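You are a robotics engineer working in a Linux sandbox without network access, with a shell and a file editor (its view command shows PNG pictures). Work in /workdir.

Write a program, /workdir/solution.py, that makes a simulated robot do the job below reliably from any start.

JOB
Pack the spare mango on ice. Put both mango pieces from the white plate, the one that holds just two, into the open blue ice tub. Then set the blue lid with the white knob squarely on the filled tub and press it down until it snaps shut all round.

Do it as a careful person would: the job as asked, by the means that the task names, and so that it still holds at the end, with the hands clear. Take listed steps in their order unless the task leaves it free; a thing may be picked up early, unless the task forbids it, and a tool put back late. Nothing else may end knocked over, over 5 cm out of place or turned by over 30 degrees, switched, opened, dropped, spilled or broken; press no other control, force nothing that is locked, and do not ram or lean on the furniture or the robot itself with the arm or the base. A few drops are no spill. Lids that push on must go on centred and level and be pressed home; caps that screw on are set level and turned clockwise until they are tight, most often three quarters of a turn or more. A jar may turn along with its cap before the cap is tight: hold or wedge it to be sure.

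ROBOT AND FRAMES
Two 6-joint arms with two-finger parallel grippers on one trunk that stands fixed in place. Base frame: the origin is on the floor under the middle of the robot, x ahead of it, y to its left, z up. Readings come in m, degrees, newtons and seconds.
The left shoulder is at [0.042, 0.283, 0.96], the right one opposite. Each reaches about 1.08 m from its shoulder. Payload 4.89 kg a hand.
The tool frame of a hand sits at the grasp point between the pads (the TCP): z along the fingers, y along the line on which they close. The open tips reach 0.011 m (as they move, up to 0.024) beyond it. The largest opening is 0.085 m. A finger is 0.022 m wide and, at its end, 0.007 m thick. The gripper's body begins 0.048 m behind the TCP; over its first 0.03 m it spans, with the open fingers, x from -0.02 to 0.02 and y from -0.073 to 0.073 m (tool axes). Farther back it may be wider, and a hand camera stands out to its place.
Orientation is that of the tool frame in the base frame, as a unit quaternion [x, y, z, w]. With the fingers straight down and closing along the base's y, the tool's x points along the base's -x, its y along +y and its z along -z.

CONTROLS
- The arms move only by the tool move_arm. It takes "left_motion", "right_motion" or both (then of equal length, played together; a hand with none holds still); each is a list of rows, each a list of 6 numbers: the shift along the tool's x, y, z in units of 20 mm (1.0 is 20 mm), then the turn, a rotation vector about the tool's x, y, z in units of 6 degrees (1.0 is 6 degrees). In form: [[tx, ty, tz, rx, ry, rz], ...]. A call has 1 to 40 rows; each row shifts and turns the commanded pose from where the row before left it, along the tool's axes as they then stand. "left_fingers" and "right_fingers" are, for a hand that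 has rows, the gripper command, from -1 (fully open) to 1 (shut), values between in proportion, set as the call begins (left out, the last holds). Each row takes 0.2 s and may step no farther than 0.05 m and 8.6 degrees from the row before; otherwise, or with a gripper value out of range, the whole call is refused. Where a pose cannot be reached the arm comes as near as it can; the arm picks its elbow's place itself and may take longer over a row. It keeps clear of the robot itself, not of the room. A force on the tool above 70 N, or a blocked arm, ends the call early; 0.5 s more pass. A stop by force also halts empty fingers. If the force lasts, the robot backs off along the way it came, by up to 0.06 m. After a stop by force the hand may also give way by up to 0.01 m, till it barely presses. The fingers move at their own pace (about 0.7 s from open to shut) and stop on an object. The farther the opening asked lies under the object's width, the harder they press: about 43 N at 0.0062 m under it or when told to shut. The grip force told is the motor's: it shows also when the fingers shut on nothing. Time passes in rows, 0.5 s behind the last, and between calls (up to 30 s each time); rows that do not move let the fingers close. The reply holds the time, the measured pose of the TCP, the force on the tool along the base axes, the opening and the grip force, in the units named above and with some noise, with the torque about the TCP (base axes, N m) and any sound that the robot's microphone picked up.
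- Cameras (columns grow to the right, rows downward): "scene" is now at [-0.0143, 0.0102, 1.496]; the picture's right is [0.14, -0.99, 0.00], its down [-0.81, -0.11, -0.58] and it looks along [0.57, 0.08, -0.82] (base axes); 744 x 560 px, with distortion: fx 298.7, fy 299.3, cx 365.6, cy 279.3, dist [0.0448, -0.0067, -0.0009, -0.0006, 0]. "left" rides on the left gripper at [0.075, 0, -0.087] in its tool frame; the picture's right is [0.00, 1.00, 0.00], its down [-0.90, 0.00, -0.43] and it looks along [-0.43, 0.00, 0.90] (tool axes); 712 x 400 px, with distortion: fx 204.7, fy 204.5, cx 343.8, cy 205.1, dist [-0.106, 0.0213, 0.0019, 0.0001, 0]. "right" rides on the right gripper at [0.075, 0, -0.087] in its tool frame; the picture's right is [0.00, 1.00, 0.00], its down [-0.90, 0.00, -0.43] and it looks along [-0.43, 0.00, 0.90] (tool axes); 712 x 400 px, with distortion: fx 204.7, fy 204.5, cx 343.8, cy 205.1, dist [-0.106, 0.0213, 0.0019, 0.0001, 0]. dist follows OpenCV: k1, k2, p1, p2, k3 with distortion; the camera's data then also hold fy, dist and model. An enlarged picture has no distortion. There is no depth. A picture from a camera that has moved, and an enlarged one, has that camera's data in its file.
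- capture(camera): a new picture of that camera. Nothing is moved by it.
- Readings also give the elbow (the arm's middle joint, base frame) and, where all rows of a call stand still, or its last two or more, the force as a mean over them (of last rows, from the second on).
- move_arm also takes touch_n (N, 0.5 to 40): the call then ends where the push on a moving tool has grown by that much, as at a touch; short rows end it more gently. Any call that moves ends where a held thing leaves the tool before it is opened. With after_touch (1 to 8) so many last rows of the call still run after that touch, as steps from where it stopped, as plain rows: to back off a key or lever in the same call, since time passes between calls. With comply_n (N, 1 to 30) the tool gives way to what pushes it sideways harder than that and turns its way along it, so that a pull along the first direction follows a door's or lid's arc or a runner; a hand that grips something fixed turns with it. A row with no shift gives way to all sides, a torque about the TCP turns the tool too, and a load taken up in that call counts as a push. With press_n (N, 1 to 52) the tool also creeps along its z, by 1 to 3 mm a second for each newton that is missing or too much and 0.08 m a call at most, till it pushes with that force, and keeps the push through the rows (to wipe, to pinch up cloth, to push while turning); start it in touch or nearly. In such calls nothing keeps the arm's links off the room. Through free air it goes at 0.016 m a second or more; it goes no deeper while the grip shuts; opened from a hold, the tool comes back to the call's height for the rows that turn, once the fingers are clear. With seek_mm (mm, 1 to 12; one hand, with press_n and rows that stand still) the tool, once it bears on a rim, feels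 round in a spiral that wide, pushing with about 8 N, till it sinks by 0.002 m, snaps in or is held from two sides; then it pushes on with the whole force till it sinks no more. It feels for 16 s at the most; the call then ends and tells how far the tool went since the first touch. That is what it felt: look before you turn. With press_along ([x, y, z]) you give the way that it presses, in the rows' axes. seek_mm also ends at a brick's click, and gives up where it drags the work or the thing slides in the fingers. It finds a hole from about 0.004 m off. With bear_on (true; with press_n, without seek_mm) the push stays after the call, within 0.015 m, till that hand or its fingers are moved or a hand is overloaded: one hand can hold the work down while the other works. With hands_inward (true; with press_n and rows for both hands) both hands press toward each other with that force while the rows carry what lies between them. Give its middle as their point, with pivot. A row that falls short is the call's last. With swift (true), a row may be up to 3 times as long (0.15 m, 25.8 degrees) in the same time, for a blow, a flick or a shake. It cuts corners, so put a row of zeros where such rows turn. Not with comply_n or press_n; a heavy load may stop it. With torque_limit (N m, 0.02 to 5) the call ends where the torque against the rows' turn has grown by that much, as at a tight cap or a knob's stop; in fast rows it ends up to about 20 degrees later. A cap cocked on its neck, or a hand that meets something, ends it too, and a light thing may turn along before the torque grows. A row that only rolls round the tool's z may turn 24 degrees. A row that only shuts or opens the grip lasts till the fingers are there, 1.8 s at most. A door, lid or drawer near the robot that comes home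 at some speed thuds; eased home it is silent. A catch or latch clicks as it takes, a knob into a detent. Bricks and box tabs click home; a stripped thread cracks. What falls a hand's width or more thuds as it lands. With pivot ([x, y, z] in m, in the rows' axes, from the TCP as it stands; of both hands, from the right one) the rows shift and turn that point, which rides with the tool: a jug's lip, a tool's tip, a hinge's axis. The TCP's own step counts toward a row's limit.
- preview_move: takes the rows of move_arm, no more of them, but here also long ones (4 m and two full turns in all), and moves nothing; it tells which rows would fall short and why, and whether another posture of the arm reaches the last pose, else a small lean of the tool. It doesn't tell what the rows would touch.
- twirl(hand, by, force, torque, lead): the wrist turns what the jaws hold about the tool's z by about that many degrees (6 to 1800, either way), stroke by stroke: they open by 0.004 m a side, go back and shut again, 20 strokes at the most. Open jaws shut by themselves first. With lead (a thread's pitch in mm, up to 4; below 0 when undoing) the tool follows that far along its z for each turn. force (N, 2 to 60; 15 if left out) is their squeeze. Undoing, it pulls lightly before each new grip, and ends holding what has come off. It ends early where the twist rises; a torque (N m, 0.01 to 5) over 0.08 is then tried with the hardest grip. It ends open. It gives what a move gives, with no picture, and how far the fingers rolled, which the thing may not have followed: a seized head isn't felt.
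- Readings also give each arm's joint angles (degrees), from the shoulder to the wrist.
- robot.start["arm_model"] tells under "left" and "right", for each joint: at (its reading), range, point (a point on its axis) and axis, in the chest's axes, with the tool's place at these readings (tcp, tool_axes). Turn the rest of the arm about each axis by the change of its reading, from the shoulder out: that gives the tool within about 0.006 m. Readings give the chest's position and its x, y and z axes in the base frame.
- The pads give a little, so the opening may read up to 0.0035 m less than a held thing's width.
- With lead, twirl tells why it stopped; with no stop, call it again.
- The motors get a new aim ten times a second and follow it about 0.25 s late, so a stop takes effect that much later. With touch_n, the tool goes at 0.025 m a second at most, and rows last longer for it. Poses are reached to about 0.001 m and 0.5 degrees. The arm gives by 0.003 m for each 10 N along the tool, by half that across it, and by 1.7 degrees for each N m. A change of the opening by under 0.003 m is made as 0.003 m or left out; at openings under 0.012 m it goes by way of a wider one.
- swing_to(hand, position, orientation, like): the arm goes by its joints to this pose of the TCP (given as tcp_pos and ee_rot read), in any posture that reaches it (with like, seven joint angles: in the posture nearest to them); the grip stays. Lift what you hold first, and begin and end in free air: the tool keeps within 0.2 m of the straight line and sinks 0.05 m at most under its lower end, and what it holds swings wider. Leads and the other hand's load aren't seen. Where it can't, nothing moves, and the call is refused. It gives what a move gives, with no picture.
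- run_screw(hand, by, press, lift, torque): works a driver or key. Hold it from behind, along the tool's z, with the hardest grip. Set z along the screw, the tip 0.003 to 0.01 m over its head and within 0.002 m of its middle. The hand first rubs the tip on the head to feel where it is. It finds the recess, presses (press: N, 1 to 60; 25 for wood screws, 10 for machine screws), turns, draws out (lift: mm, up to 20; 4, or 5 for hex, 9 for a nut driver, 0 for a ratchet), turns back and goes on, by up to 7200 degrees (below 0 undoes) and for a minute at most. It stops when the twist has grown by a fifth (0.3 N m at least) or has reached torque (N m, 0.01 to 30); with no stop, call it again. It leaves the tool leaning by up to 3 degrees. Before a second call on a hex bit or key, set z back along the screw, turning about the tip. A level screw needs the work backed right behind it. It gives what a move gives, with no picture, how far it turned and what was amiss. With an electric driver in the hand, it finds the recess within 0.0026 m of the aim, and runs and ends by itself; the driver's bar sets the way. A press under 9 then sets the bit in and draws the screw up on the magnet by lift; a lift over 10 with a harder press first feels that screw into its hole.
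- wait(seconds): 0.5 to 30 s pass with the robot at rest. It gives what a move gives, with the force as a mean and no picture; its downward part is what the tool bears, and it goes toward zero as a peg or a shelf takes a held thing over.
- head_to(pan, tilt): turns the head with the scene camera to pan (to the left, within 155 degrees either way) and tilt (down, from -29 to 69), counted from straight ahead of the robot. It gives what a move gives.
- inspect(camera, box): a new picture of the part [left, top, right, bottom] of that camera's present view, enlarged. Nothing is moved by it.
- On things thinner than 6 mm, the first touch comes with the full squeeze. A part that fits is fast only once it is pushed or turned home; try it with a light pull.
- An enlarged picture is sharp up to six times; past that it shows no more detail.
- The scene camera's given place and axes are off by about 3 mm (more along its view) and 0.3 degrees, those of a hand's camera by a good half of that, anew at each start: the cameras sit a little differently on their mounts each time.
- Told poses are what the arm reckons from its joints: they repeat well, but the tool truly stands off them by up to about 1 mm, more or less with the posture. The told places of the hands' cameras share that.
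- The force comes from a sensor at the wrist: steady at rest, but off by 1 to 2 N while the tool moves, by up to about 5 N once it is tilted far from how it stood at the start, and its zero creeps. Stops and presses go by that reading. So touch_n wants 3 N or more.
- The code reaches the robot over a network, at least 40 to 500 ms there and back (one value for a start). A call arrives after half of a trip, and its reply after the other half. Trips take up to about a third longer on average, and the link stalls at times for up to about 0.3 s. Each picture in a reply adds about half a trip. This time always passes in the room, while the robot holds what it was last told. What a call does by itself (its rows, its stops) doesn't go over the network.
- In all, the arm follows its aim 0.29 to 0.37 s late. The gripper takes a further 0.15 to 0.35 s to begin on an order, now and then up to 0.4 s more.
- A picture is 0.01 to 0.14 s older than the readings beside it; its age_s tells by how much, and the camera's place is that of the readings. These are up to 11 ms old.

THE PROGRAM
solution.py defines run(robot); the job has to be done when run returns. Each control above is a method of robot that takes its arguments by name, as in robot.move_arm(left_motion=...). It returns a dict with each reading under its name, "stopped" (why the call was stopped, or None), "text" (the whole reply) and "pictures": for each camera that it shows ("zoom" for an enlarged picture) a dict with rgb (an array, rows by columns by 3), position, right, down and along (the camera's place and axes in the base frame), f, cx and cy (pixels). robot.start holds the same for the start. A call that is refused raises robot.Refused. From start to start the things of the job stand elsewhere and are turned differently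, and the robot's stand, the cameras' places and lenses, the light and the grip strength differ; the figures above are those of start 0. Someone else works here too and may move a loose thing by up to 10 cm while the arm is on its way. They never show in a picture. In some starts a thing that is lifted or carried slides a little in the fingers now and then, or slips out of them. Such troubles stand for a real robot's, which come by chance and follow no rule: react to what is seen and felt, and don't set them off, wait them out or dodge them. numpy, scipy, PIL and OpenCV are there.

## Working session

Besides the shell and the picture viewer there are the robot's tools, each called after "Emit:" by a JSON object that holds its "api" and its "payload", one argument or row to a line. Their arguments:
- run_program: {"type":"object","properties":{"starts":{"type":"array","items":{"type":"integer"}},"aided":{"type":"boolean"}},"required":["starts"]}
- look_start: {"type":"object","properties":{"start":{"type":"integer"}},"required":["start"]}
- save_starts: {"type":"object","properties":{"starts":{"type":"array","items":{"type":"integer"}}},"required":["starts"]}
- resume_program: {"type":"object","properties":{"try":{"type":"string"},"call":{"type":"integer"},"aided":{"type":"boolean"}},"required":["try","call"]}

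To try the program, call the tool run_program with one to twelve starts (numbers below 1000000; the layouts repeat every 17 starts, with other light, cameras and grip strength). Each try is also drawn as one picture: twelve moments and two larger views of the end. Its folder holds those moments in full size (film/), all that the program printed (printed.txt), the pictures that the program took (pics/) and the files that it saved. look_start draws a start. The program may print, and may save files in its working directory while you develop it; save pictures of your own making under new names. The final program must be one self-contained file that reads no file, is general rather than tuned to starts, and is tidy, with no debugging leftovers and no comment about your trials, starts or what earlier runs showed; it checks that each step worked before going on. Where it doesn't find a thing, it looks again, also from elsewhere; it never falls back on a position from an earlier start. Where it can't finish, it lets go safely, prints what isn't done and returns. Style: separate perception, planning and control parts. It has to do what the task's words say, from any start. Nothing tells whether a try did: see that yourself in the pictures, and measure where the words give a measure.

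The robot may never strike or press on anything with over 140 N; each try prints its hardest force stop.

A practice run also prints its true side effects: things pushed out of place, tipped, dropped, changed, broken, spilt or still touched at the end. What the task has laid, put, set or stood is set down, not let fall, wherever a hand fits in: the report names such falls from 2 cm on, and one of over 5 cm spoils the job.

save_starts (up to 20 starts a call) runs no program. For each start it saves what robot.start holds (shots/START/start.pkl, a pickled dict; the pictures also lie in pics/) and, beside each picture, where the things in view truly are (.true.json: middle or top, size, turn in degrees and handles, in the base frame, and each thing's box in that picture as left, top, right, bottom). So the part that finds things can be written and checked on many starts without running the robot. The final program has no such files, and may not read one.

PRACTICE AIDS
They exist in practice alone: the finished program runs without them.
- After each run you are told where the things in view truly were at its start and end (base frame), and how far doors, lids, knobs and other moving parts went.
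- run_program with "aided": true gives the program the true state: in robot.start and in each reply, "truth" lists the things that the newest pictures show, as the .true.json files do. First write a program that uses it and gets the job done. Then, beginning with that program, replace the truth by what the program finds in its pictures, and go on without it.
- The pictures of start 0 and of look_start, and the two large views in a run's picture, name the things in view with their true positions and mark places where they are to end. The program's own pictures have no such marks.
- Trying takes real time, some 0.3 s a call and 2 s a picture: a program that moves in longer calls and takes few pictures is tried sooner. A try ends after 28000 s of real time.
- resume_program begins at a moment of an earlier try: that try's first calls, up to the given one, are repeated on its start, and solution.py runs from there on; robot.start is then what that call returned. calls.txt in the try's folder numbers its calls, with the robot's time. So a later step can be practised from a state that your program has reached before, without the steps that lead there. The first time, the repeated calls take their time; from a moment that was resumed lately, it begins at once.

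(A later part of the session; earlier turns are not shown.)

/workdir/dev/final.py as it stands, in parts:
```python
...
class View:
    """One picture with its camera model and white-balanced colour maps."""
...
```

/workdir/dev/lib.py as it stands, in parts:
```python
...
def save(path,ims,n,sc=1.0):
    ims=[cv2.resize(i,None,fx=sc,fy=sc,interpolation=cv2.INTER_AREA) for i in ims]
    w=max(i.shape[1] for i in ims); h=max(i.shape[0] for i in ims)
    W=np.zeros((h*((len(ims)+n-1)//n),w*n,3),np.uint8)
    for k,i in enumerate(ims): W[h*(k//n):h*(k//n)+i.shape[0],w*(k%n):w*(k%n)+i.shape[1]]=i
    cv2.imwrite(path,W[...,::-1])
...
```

Emit:
{"api": "run_program", "payload": {
  "starts": [20001,20002,20003,20004,20005,20006,20007,20008,20009,20010,20011,20012]
}}

```text
start 20001: the program ran to its end; ended at 179 s after 135 calls; force stops 0; side effects: none; picture: runs/023_start20001/film.png
truly, at the start (base frame, m): mango piece middle [0.608, 0.101, 0.867], turned -91.0 degrees; ice tub middle [0.58, -0.121, 0.888], turned -107.0 degrees; mango piece middle [0.61, 0.16, 0.867], turned -90.0 degrees; ice tub lid middle [0.61, -0.3, 0.871], turned -90.0 degrees; ice cube middle [0.611, -0.143, 0.87], turned -35.0 degrees; drinking glass middle [0.79, -0.32, 0.912], turned -50.0 degrees; drinking glass middle [0.775, -0.2, 0.912], turned -70.0 degrees; drinking glass middle [0.8, -0.45, 0.912], turned -30.0 degrees; side plate middle [0.61, 0.13, 0.86], turned -90.0 degrees; drinking glass middle [0.785, -0.08, 0.912], turned -90.0 degrees
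truly, at the end (base frame, m): mango piece middle [0.558, -0.125, 0.891], turned 12.0 degrees; ice tub middle [0.579, -0.122, 0.888], turned -107.0 degrees; mango piece middle [0.603, -0.113, 0.891], turned 24.0 degrees; ice tub lid middle [0.579, -0.122, 0.943], turned -90.0 degrees
truly, parts that move: blender speed dial turns from 0 (shut) to 120 (open) degrees: 0 at the start, 0 to 0 on the way, 0 at the end; pulse button slides from 0 (shut) to 3 (open) mm: -0 at the start, -0 to -0 on the way, -0 at the end; left counter cupboard door turns from 0 (shut) to 108 (open) degrees: 0 at the start, 0 to 0 on the way, 0 at the end; right counter cupboard door turns from 0 (shut) to 108 (open) degrees: 0 at the start, 0 to 0 on the way, 0 at the end
Both mango pieces are in the tub and its lid is snapped shut.

start 20002: the program ran to its end; ended at 176 s after 128 calls; force stops 0; side effects: none; picture: runs/023_start20002/film.png
truly, at the start (base frame, m): mango piece middle [0.608, 0.151, 0.867], turned -91.0 degrees; ice tub middle [0.629, -0.034, 0.888], turned 103.0 degrees; mango piece middle [0.61, 0.21, 0.867], turned -90.0 degrees; side plate middle [0.61, 0.18, 0.86], turned -90.0 degrees; ice tub lid middle [0.61, -0.25, 0.871], turned -90.0 degrees; mango piece middle [0.895, 0.282, 1.126], turned -67.0 degrees; tea strainer middle [0.785, 0.125, 0.874], turned 78.0 degrees; spoon middle [0.765, 0.34, 0.859], turned -84.0 degrees; blender speed dial middle [0.845, 0.3, 0.936], turned to 0.0 degrees (shut 0.0, open 120.0); mango piece middle [0.907, 0.31, 1.17], turned -100.0 degrees; mango piece middle [0.918, 0.291, 1.109], turned 113.0 degrees; drinking glass middle [0.785, -0.03, 0.912], turned -90.0 degrees; drinking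 glass middle [0.79, -0.27, 0.912], turned -50.0 degrees; drinking glass middle [0.775, -0.15, 0.912], turned -70.0 degrees; pulse button middle [0.853, 0.319, 0.902], slid to -0.0 (shut 0.0, open 0.003); blender jar middle [0.927, 0.32, 1.116], turned 123.0 degrees
truly, at the end (base frame, m): mango piece middle [0.603, -0.032, 0.891], turned 7.0 degrees; ice tub middle [0.629, -0.034, 0.888], turned 103.0 degrees; mango piece middle [0.652, -0.02, 0.892], turned 19.0 degrees
truly, parts that move: blender speed dial turns from 0 (shut) to 120 (open) degrees: 0 at the start, 0 to 0 on the way, 0 at the end; pulse button slides from 0 (shut) to 3 (open) mm: -0 at the start, -0 to -0 on the way, -0 at the end; left counter cupboard door turns from 0 (shut) to 108 (open) degrees: 0 at the start, 0 to 0 on the way, 0 at the end; right counter cupboard door turns from 0 (shut) to 108 (open) degrees: 0 at the start, 0 to 0 on the way, 0 at the end
Both mango pieces are in the tub and its lid is snapped shut.

start 20003: the program ran to its end; ended at 182 s after 125 calls; force stops 0; side effects: none; picture: runs/023_start20003/film.png
truly, at the start (base frame, m): mango piece middle [0.658, 0.101, 0.867], turned -91.0 degrees; ice tub middle [0.64, -0.061, 0.888], turned 2.0 degrees; mango piece middle [0.66, 0.16, 0.867], turned -90.0 degrees; side plate middle [0.66, 0.13, 0.86], turned -90.0 degrees; mango piece middle [0.945, 0.232, 1.126], turned -67.0 degrees; spoon middle [0.815, 0.29, 0.859], turned -84.0 degrees; mango piece middle [0.957, 0.26, 1.17], turned -100.0 degrees; blender speed dial middle [0.895, 0.25, 0.936], turned to 0.0 degrees (shut 0.0, open 120.0)
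truly, at the end (base frame, m): mango piece middle [0.618, -0.072, 0.891], turned 36.0 degrees; ice tub middle [0.639, -0.062, 0.888], turned 2.0 degrees; mango piece middle [0.648, -0.036, 0.892], turned 56.0 degrees
truly, parts that move: blender speed dial turns from 0 (shut) to 120 (open) degrees: 0 at the start, 0 to 0 on the way, 0 at the end; pulse button slides from 0 (shut) to 3 (open) mm: -0 at the start, -0 to -0 on the way, -0 at the end; left counter cupboard door turns from 0 (shut) to 108 (open) degrees: 0 at the start, 0 to 0 on the way, 0 at the end; right counter cupboard door turns from 0 (shut) to 108 (open) degrees: 0 at the start, 0 to 0 on the way, 0 at the end
Both mango pieces are in the tub and its lid is snapped shut.

start 20004: the program ran to its end; ended at 205 s after 125 calls; force stops 0; side effects: none; picture: runs/023_start20004/film.png
truly, at the start (base frame, m): mango piece middle [0.558, 0.101, 0.867], turned -91.0 degrees; ice tub middle [0.532, -0.093, 0.888], turned -112.0 degrees; mango piece middle [0.56, 0.16, 0.867], turned -90.0 degrees; side plate middle [0.56, 0.13, 0.86], turned -90.0 degrees; ice tub lid middle [0.56, -0.3, 0.871], turned -90.0 degrees; mango piece middle [0.845, 0.232, 1.126], turned -67.0 degrees; mango piece middle [0.857, 0.26, 1.17], turned -100.0 degrees; drinking glass middle [0.725, -0.2, 0.912], turned -70.0 degrees; drinking glass middle [0.74, -0.32, 0.912], turned -50.0 degrees; mango piece middle [0.868, 0.241, 1.109], turned 113.0 degrees
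truly, at the end (base frame, m): mango piece middle [0.511, -0.087, 0.891], turned 9.0 degrees; ice tub middle [0.532, -0.093, 0.888], turned -112.0 degrees; mango piece middle [0.554, -0.077, 0.892], turned 19.0 degrees
truly, parts that move: blender speed dial turns from 0 (shut) to 120 (open) degrees: 0 at the start, 0 to 0 on the way, 0 at the end; pulse button slides from 0 (shut) to 3 (open) mm: -0 at the start, -0 to -0 on the way, -0 at the end; left counter cupboard door turns from 0 (shut) to 108 (open) degrees: 0 at the start, 0 to 0 on the way, 0 at the end; right counter cupboard door turns from 0 (shut) to 108 (open) degrees: 0 at the start, 0 to 0 on the way, 0 at the end
Both mango pieces are in the tub and its lid is snapped shut.

start 20005: the program ran to its end; ended at 192 s after 126 calls; force stops 0; side effects: none; picture: runs/023_start20005/film.png
truly, at the start (base frame, m): mango piece middle [0.658, 0.101, 0.867], turned -91.0 degrees; ice tub middle [0.594, -0.087, 0.888], turned 18.0 degrees; mango piece middle [0.66, 0.16, 0.867], turned -90.0 degrees; side plate middle [0.66, 0.13, 0.86], turned -90.0 degrees; ice tub lid middle [0.66, -0.3, 0.871], turned -90.0 degrees; mango piece middle [0.945, 0.232, 1.126], turned -67.0 degrees; spoon middle [0.815, 0.29, 0.859], turned -84.0 degrees; mango piece middle [0.957, 0.26, 1.17], turned -100.0 degrees; blender speed dial middle [0.895, 0.25, 0.936], turned to 0.0 degrees (shut 0.0, open 120.0); mango piece middle [0.968, 0.241, 1.109], turned 113.0 degrees; tea strainer middle [0.835, 0.075, 0.874], turned 78.0 degrees; pulse button middle [0.903, 0.269, 0.902], slid to -0.0 (shut 0.0, open 0.003); blender jar middle [0.977, 0.27, 1.116], turned 123.0 degrees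; mango piece middle [0.997, 0.231, 1.14], turned -165.0 degrees; clear filler cap middle [0.99, 0.25, 1.243], turned 123.0 degrees; blender lid middle [0.99, 0.25, 1.234], turned 123.0 degrees
truly, at the end (base frame, m): mango piece middle [0.571, -0.076, 0.891], turned -17.0 degrees; ice tub middle [0.594, -0.087, 0.888], turned 18.0 degrees; mango piece middle [0.619, -0.081, 0.892], turned 7.0 degrees
truly, parts that move: blender speed dial turns from 0 (shut) to 120 (open) degrees: 0 at the start, 0 to 0 on the way, 0 at the end; pulse button slides from 0 (shut) to 3 (open) mm: -0 at the start, -0 to -0 on the way, -0 at the end; left counter cupboard door turns from 0 (shut) to 108 (open) degrees: 0 at the start, 0 to 0 on the way, 0 at the end; right counter cupboard door turns from 0 (shut) to 108 (open) degrees: 0 at the start, 0 to 0 on the way, 0 at the end
Both mango pieces are in the tub and its lid is snapped shut.

start 20006: the program ran to its end; ended at 190 s after 135 calls; force stops 0; side effects: none; picture: runs/023_start20006/film.png
truly, at the start (base frame, m): mango piece middle [0.558, 0.201, 0.867], turned -91.0 degrees; ice tub middle [0.508, 0.018, 0.888], turned -145.0 degrees; mango piece middle [0.56, 0.26, 0.867], turned -90.0 degrees; side plate middle [0.56, 0.23, 0.86], turned -90.0 degrees; ice cube middle [0.52, 0.054, 0.87], turned 71.0 degrees; ice cube middle [0.477, -0.004, 0.87], turned -145.0 degrees; ice cube middle [0.508, 0.018, 0.87], turned -145.0 degrees; tea strainer middle [0.735, 0.175, 0.874], turned 78.0 degrees; ice tub lid middle [0.56, -0.2, 0.871], turned -90.0 degrees; mango piece middle [0.868, 0.341, 1.109], turned 113.0 degrees; blender speed dial middle [0.795, 0.35, 0.936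], turned to 0.0 degrees (shut 0.0, open 120.0); spoon middle [0.715, 0.39, 0.859], turned -84.0 degrees; drinking glass middle [0.735, 0.02, 0.912], turned -90.0 degrees; mango piece middle [0.9, 0.306, 1.111], turned -15.0 degrees; mango piece middle [0.897, 0.331, 1.14], turned -165.0 degrees; drinking glass middle [0.725, -0.1, 0.912], turned -70.0 degrees
truly, at the end (base frame, m): mango piece middle [0.488, 0.03, 0.891], turned -32.0 degrees; ice tub middle [0.508, 0.018, 0.888], turned -145.0 degrees; mango piece middle [0.533, 0.013, 0.892], turned -16.0 degrees; side plate middle [0.56, 0.23, 0.86], turned -90.0 degrees
truly, parts that move: blender speed dial turns from 0 (shut) to 120 (open) degrees: 0 at the start, 0 to 0 on the way, 0 at the end; pulse button slides from 0 (shut) to 3 (open) mm: -0 at the start, -0 to -0 on the way, -0 at the end; left counter cupboard door turns from 0 (shut) to 108 (open) degrees: 0 at the start, 0 to 0 on the way, 0 at the end; right counter cupboard door turns from 0 (shut) to 108 (open) degrees: 0 at the start, 0 to 0 on the way, 0 at the end
Both mango pieces are in the tub and its lid is snapped shut.

start 20007: the program ran to its end; ended at 173 s after 129 calls; force stops 0; side effects: none; picture: runs/023_start20007/film.png
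truly, at the start (base frame, m): mango piece middle [0.608, 0.151, 0.867], turned -91.0 degrees; ice tub middle [0.577, -0.05, 0.888], turned -92.0 degrees; mango piece middle [0.61, 0.21, 0.867], turned -90.0 degrees; ice tub lid middle [0.61, -0.25, 0.871], turned -90.0 degrees; drinking glass middle [0.79, -0.27, 0.912], turned -50.0 degrees; drinking glass middle [0.775, -0.15, 0.912], turned -70.0 degrees; drinking glass middle [0.8, -0.4, 0.912], turned -30.0 degrees; side plate middle [0.61, 0.18, 0.86], turned -90.0 degrees; drinking glass middle [0.785, -0.03, 0.912], turned -90.0 degrees
truly, at the end (base frame, m): mango piece middle [0.556, -0.06, 0.891], turned 23.0 degrees; ice tub middle [0.577, -0.05, 0.888], turned -92.0 degrees; mango piece middle [0.595, -0.036, 0.891], turned 43.0 degrees
truly, parts that move: blender speed dial turns from 0 (shut) to 120 (open) degrees: 0 at the start, 0 to 0 on the way, 0 at the end; pulse button slides from 0 (shut) to 3 (open) mm: -0 at the start, -0 to -0 on the way, -0 at the end; left counter cupboard door turns from 0 (shut) to 108 (open) degrees: 0 at the start, 0 to 0 on the way, 0 at the end; right counter cupboard door turns from 0 (shut) to 108 (open) degrees: 0 at the start, 0 to 0 on the way, 0 at the end
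Both mango pieces are in the tub and its lid is snapped shut.

start 20008: the program ran to its end; ended at 178 s after 129 calls; force stops 0; side effects: none; picture: runs/023_start20008/film.png
truly, at the start (base frame, m): mango piece middle [0.558, 0.151, 0.867], turned -91.0 degrees; ice tub middle [0.578, -0.063, 0.888], turned 86.0 degrees; mango piece middle [0.56, 0.21, 0.867], turned -90.0 degrees; side plate middle [0.56, 0.18, 0.86], turned -90.0 degrees; mango piece middle [0.845, 0.282, 1.126], turned -67.0 degrees; mango piece middle [0.857, 0.31, 1.17], turned -100.0 degrees; tea strainer middle [0.735, 0.125, 0.874], turned 78.0 degrees; mango piece middle [0.868, 0.291, 1.109], turned 113.0 degrees; blender speed dial middle [0.795, 0.3, 0.936], turned to 0.0 degrees (shut 0.0, open 120.0); mango piece middle [0.886, 0.294, 1.164], turned 124.0 degrees; spoon middle [0.715, 0.34, 0.859], turned -84.0 degrees; ice cube middle [0.615, -0.054, 0.87], turned 14.0 degrees; mango piece middle [0.897, 0.281, 1.14], turned -165.0 degrees; blender jar middle [0.877, 0.32, 1.116], turned 123.0 degrees; ice tub lid middle [0.56, -0.25, 0.871], turned -90.0 degrees; clear filler cap middle [0.89, 0.3, 1.243], turned 123.0 degrees
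truly, at the end (base frame, m): mango piece middle [0.556, -0.053, 0.891], turned -21.0 degrees; ice tub middle [0.577, -0.064, 0.888], turned 86.0 degrees; mango piece middle [0.602, -0.06, 0.892], turned 4.0 degrees; side plate middle [0.56, 0.18, 0.86], turned -90.0 degrees
truly, parts that move: blender speed dial turns from 0 (shut) to 120 (open) degrees: 0 at the start, 0 to 0 on the way, 0 at the end; pulse button slides from 0 (shut) to 3 (open) mm: -0 at the start, -0 to -0 on the way, -0 at the end; left counter cupboard door turns from 0 (shut) to 108 (open) degrees: 0 at the start, 0 to 0 on the way, 0 at the end; right counter cupboard door turns from 0 (shut) to 108 (open) degrees: 0 at the start, 0 to 0 on the way, 0 at the end
Both mango pieces are in the tub and its lid is snapped shut.

start 20009: the program ran to its end; ended at 179 s after 131 calls; force stops 0; side effects: none; picture: runs/023_start20009/film.png
truly, at the start (base frame, m): mango piece middle [0.658, 0.151, 0.867], turned -91.0 degrees; ice tub middle [0.633, -0.029, 0.888], turned -113.0 degrees; mango piece middle [0.66, 0.21, 0.867], turned -90.0 degrees; side plate middle [0.66, 0.18, 0.86], turned -90.0 degrees; ice tub lid middle [0.66, -0.25, 0.871], turned -90.0 degrees; spoon middle [0.815, 0.34, 0.859], turned -84.0 degrees; mango piece middle [0.945, 0.282, 1.126], turned -67.0 degrees; tea strainer middle [0.835, 0.125, 0.874], turned 78.0 degrees; blender speed dial middle [0.895, 0.3, 0.936], turned to 0.0 degrees (shut 0.0, open 120.0)
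truly, at the end (base frame, m): mango piece middle [0.61, -0.031, 0.891], turned 7.0 degrees; ice tub middle [0.632, -0.029, 0.888], turned -113.0 degrees; mango piece middle [0.656, -0.018, 0.892], turned 23.0 degrees
truly, parts that move: blender speed dial turns from 0 (shut) to 120 (open) degrees: 0 at the start, 0 to 0 on the way, 0 at the end; pulse button slides from 0 (shut) to 3 (open) mm: -0 at the start, -0 to -0 on the way, -0 at the end; left counter cupboard door turns from 0 (shut) to 108 (open) degrees: 0 at the start, 0 to 0 on the way, 0 at the end; right counter cupboard door turns from 0 (shut) to 108 (open) degrees: 0 at the start, 0 to 0 on the way, 0 at the end
Both mango pieces are in the tub and its lid is snapped shut.

start 20010: the program ran to its end; ended at 195 s after 127 calls; force stops 0; side effects: none; picture: runs/023_start20010/film.png
truly, at the start (base frame, m): mango piece middle [0.658, 0.101, 0.867], turned -91.0 degrees; ice tub middle [0.613, -0.058, 0.888], turned -2.0 degrees; mango piece middle [0.66, 0.16, 0.867], turned -90.0 degrees; ice tub lid middle [0.66, -0.3, 0.871], turned -90.0 degrees; side plate middle [0.66, 0.13, 0.86], turned -90.0 degrees; drinking glass middle [0.825, -0.2, 0.912], turned -70.0 degrees; spoon middle [0.815, 0.29, 0.859], turned -84.0 degrees; drinking glass middle [0.84, -0.32, 0.912], turned -50.0 degrees; mango piece middle [0.945, 0.232, 1.126], turned -67.0 degrees; blender speed dial middle [0.895, 0.25, 0.936], turned to 0.0 degrees (shut 0.0, open 120.0); drinking glass middle [0.835, -0.08, 0.912], turned -90.0 degrees
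truly, at the end (base frame, m): mango piece middle [0.593, -0.049, 0.891], turned -25.0 degrees; ice tub middle [0.613, -0.058, 0.888], turned -2.0 degrees; mango piece middle [0.637, -0.063, 0.892], turned -17.0 degrees
truly, parts that move: blender speed dial turns from 0 (shut) to 120 (open) degrees: 0 at the start, 0 to 0 on the way, 0 at the end; pulse button slides from 0 (shut) to 3 (open) mm: -0 at the start, -0 to -0 on the way, -0 at the end; left counter cupboard door turns from 0 (shut) to 108 (open) degrees: 0 at the start, 0 to 0 on the way, 0 at the end; right counter cupboard door turns from 0 (shut) to 108 (open) degrees: 0 at the start, 0 to 0 on the way, 0 at the end
Both mango pieces are in the tub and its lid is snapped shut.

start 20011: the program ran to its end; ended at 176 s after 129 calls; force stops 0; side effects: none; picture: runs/023_start20011/film.png
truly, at the start (base frame, m): mango piece middle [0.608, 0.101, 0.867], turned -91.0 degrees; ice tub middle [0.631, -0.13, 0.888], turned 174.0 degrees; mango piece middle [0.61, 0.16, 0.867], turned -90.0 degrees; ice tub lid middle [0.61, -0.3, 0.871], turned -90.0 degrees; side plate middle [0.61, 0.13, 0.86], turned -90.0 degrees; drinking glass middle [0.775, -0.2, 0.912], turned -70.0 degrees; drinking glass middle [0.79, -0.32, 0.912], turned -50.0 degrees; drinking glass middle [0.785, -0.08, 0.912], turned -90.0 degrees
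truly, at the end (base frame, m): mango piece middle [0.608, -0.131, 0.891], turned 1.0 degrees; ice tub middle [0.63, -0.13, 0.888], turned 174.0 degrees; mango piece middle [0.652, -0.119, 0.891], turned 19.0 degrees
truly, parts that move: blender speed dial turns from 0 (shut) to 120 (open) degrees: 0 at the start, 0 to 0 on the way, 0 at the end; pulse button slides from 0 (shut) to 3 (open) mm: -0 at the start, -0 to -0 on the way, -0 at the end; left counter cupboard door turns from 0 (shut) to 108 (open) degrees: 0 at the start, 0 to 0 on the way, 0 at the end; right counter cupboard door turns from 0 (shut) to 108 (open) degrees: 0 at the start, 0 to 0 on the way, 0 at the end
Both mango pieces are in the tub and its lid is snapped shut.

start 20012: the program ran to its end; ended at 170 s after 129 calls; force stops 0; side effects: none; picture: runs/023_start20012/film.png
truly, at the start (base frame, m): mango piece middle [0.608, 0.151, 0.867], turned -91.0 degrees; ice tub middle [0.613, -0.067, 0.888], turned 159.0 degrees; mango piece middle [0.61, 0.21, 0.867], turned -90.0 degrees; side plate middle [0.61, 0.18, 0.86], turned -90.0 degrees; ice tub lid middle [0.61, -0.25, 0.871], turned -90.0 degrees; mango piece middle [0.895, 0.282, 1.126], turned -67.0 degrees; mango piece middle [0.907, 0.31, 1.17], turned -100.0 degrees; drinking glass middle [0.79, -0.27, 0.912], turned -50.0 degrees; tea strainer middle [0.785, 0.125, 0.874], turned 78.0 degrees; mango piece middle [0.918, 0.291, 1.109], turned 113.0 degrees; blender speed dial middle [0.845, 0.3, 0.936], turned to 0.0 degrees (shut 0.0, open 120.0); spoon middle [0.765, 0.34, 0.859], turned -84.0 degrees; drinking glass middle [0.8, -0.4, 0.912], turned -30.0 degrees; drinking glass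 middle [0.775, -0.15, 0.912], turned -70.0 degrees; mango piece middle [0.936, 0.294, 1.164], turned 124.0 degrees; mango piece middle [0.947, 0.281, 1.14], turned -165.0 degrees
truly, at the end (base frame, m): mango piece middle [0.591, -0.061, 0.891], turned -9.0 degrees; ice tub middle [0.613, -0.067, 0.888], turned 159.0 degrees; mango piece middle [0.639, -0.063, 0.892], turned -1.0 degrees
truly, parts that move: blender speed dial turns from 0 (shut) to 120 (open) degrees: 0 at the start, 0 to 0 on the way, 0 at the end; pulse button slides from 0 (shut) to 3 (open) mm: -0 at the start, -0 to -0 on the way, -0 at the end; left counter cupboard door turns from 0 (shut) to 108 (open) degrees: 0 at the start, 0 to 0 on the way, 0 at the end; right counter cupboard door turns from 0 (shut) to 108 (open) degrees: 0 at the start, 0 to 0 on the way, 0 at the end
Both mango pieces are in the tub and its lid is snapped shut.
```

View /workdir/runs/023_start20002/film.png

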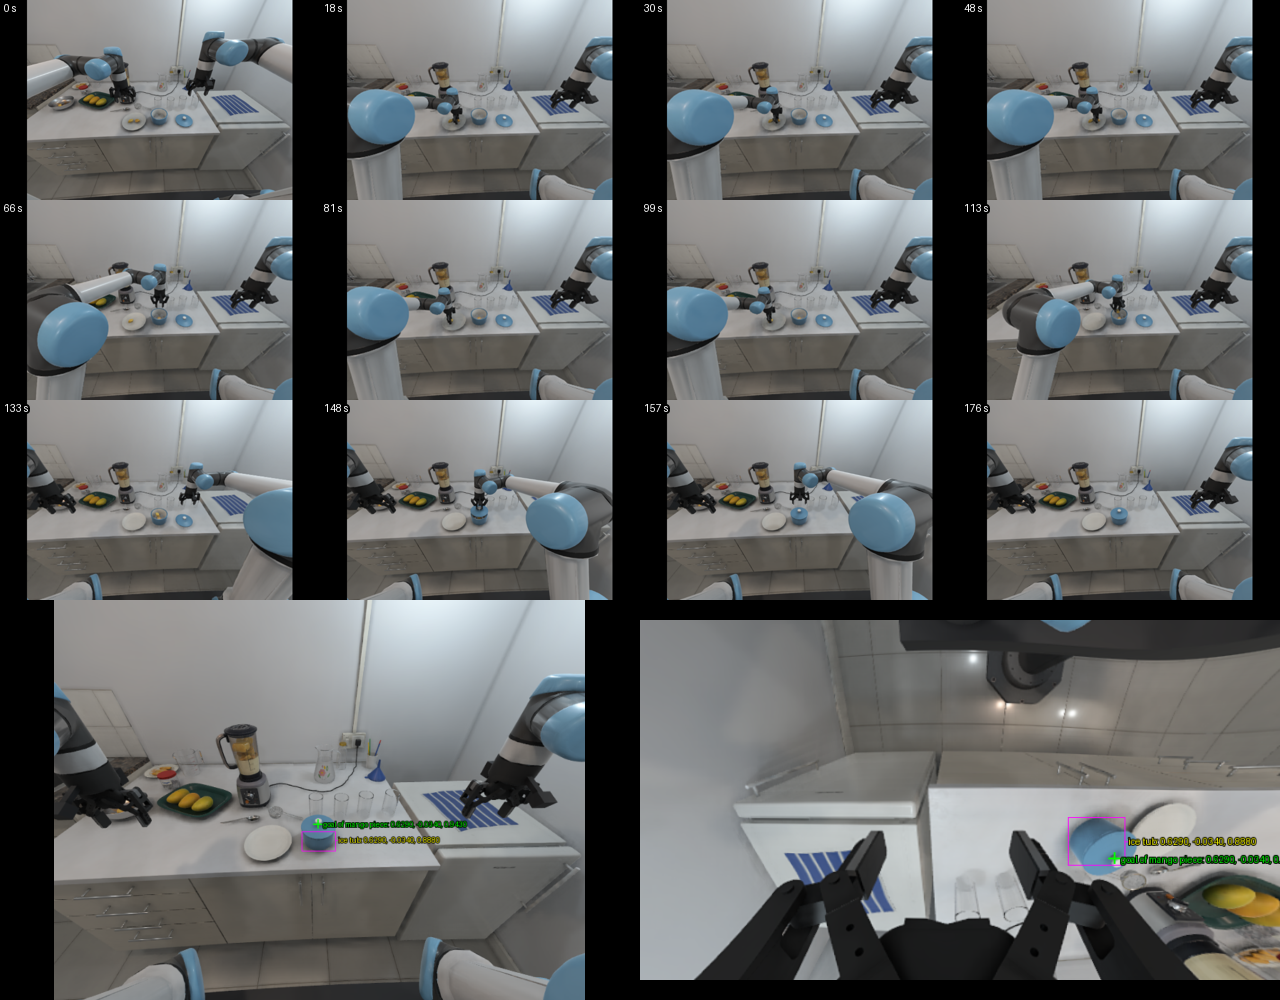

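```bash
cd /workdir; ls runs/023_start20002 runs/023_start20002/film; ls runs/023_start20002/pics | tail -12; tail -22 runs/023_start20002/calls.txt | cut -c1-220
```

```text
runs/023_start20002:
calls.txt
film
film.png
pics
printed.txt
solution.py

runs/023_start20002/film:
00_0s.png
01_18s.png
02_30s.png
03_48s.png
04_66s.png
05_81s.png
06_99s.png
07_113s.png
08_133s.png
09_148s.png
10_157s.png
11_176s.png
135_zoom.json
135_zoom.png
137_right.json
137_right.png
146_right.json
146_right.png
147_zoom.json
147_zoom.png
148_scene.json
148_scene.png
149_zoom.json
149_zoom.png
107 154.6 s move_arm
108 156.2 s move_arm
109 156.3 s capture
110 156.6 s inspect
111 156.8 s capture
112 157.0 s inspect
113 158.9 s move_arm
114 159.0 s capture
115 161.4 s move_arm
116 162.8 s move_arm
117 164.1 s move_arm
118 165.5 s move_arm
119 166.7 s move_arm
120 167.6 s move_arm
121 169.2 s move_arm
122 169.3 s capture
123 169.6 s inspect
124 169.8 s capture
125 169.9 s inspect
126 171.8 s move_arm
127 175.4 s move_arm
128 176.3 s move_arm
```

```bash
cd /workdir; cat > dev/endmont.py <<'EOF'
import sys, glob, json, os
import numpy as np
from PIL import Image, ImageDraw
sys.path.insert(0, '/workdir/dev')
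import final as S
run = sys.argv[1]
tiles = []
def load(p, cam):
    d = json.load(open(p[:-4] + '.json'))
    d['rgb'] = np.array(Image.open(p).convert('RGB'))
    return S.View(d, cam)
for folder in sorted(glob.glob(f'/workdir/runs/{run}_start*')):
    pics = sorted(glob.glob(folder + '/pics/*.png'))
    zooms = [p for p in pics if p.endswith('zoom.png')]
    last = zooms[-1]
    # last zoom taken by the left hand = look into the filled tub
    filled = None
    prev = None
    for p in pics:
        if p.endswith('zoom.png') and prev and prev.endswith('left.png'):
            filled = p
        prev = p
    a = Image.open(filled).convert('RGB').resize((356, 200))
    b = Image.open(last).convert('RGB').resize((266, 200))
    t = Image.new('RGB', (622, 200)); t.paste(a, (0, 0)); t.paste(b, (356, 0))
    ImageDraw.Draw(t).text((4, 4), folder.split('start')[-1], fill=(255, 0, 0))
    tiles.append(t)
W = 2
H = (len(tiles) + W - 1) // W
m = Image.new('RGB', (622 * W, 200 * H))
for k, t in enumerate(tiles):
    m.paste(t, (622 * (k % W), 200 * (k // W)))
m.save(f'/workdir/dev/end_{run}.png')
EOF
python3 dev/endmont.py 023; cat runs/023_start20002/pics/149_zoom.json | head -30; rm -rf dev/__pycache__
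```

```text
{"position": [0.0015, -0.003, 1.5225], "right": [-0.0341, -0.9994, 0.0], "down": [-0.5863, 0.02, -0.8099], "along": [0.8094, -0.0276, -0.5866], "f": 1721.6, "cx": 348.3, "cy": 0.8, "age_s": 0.029}
```

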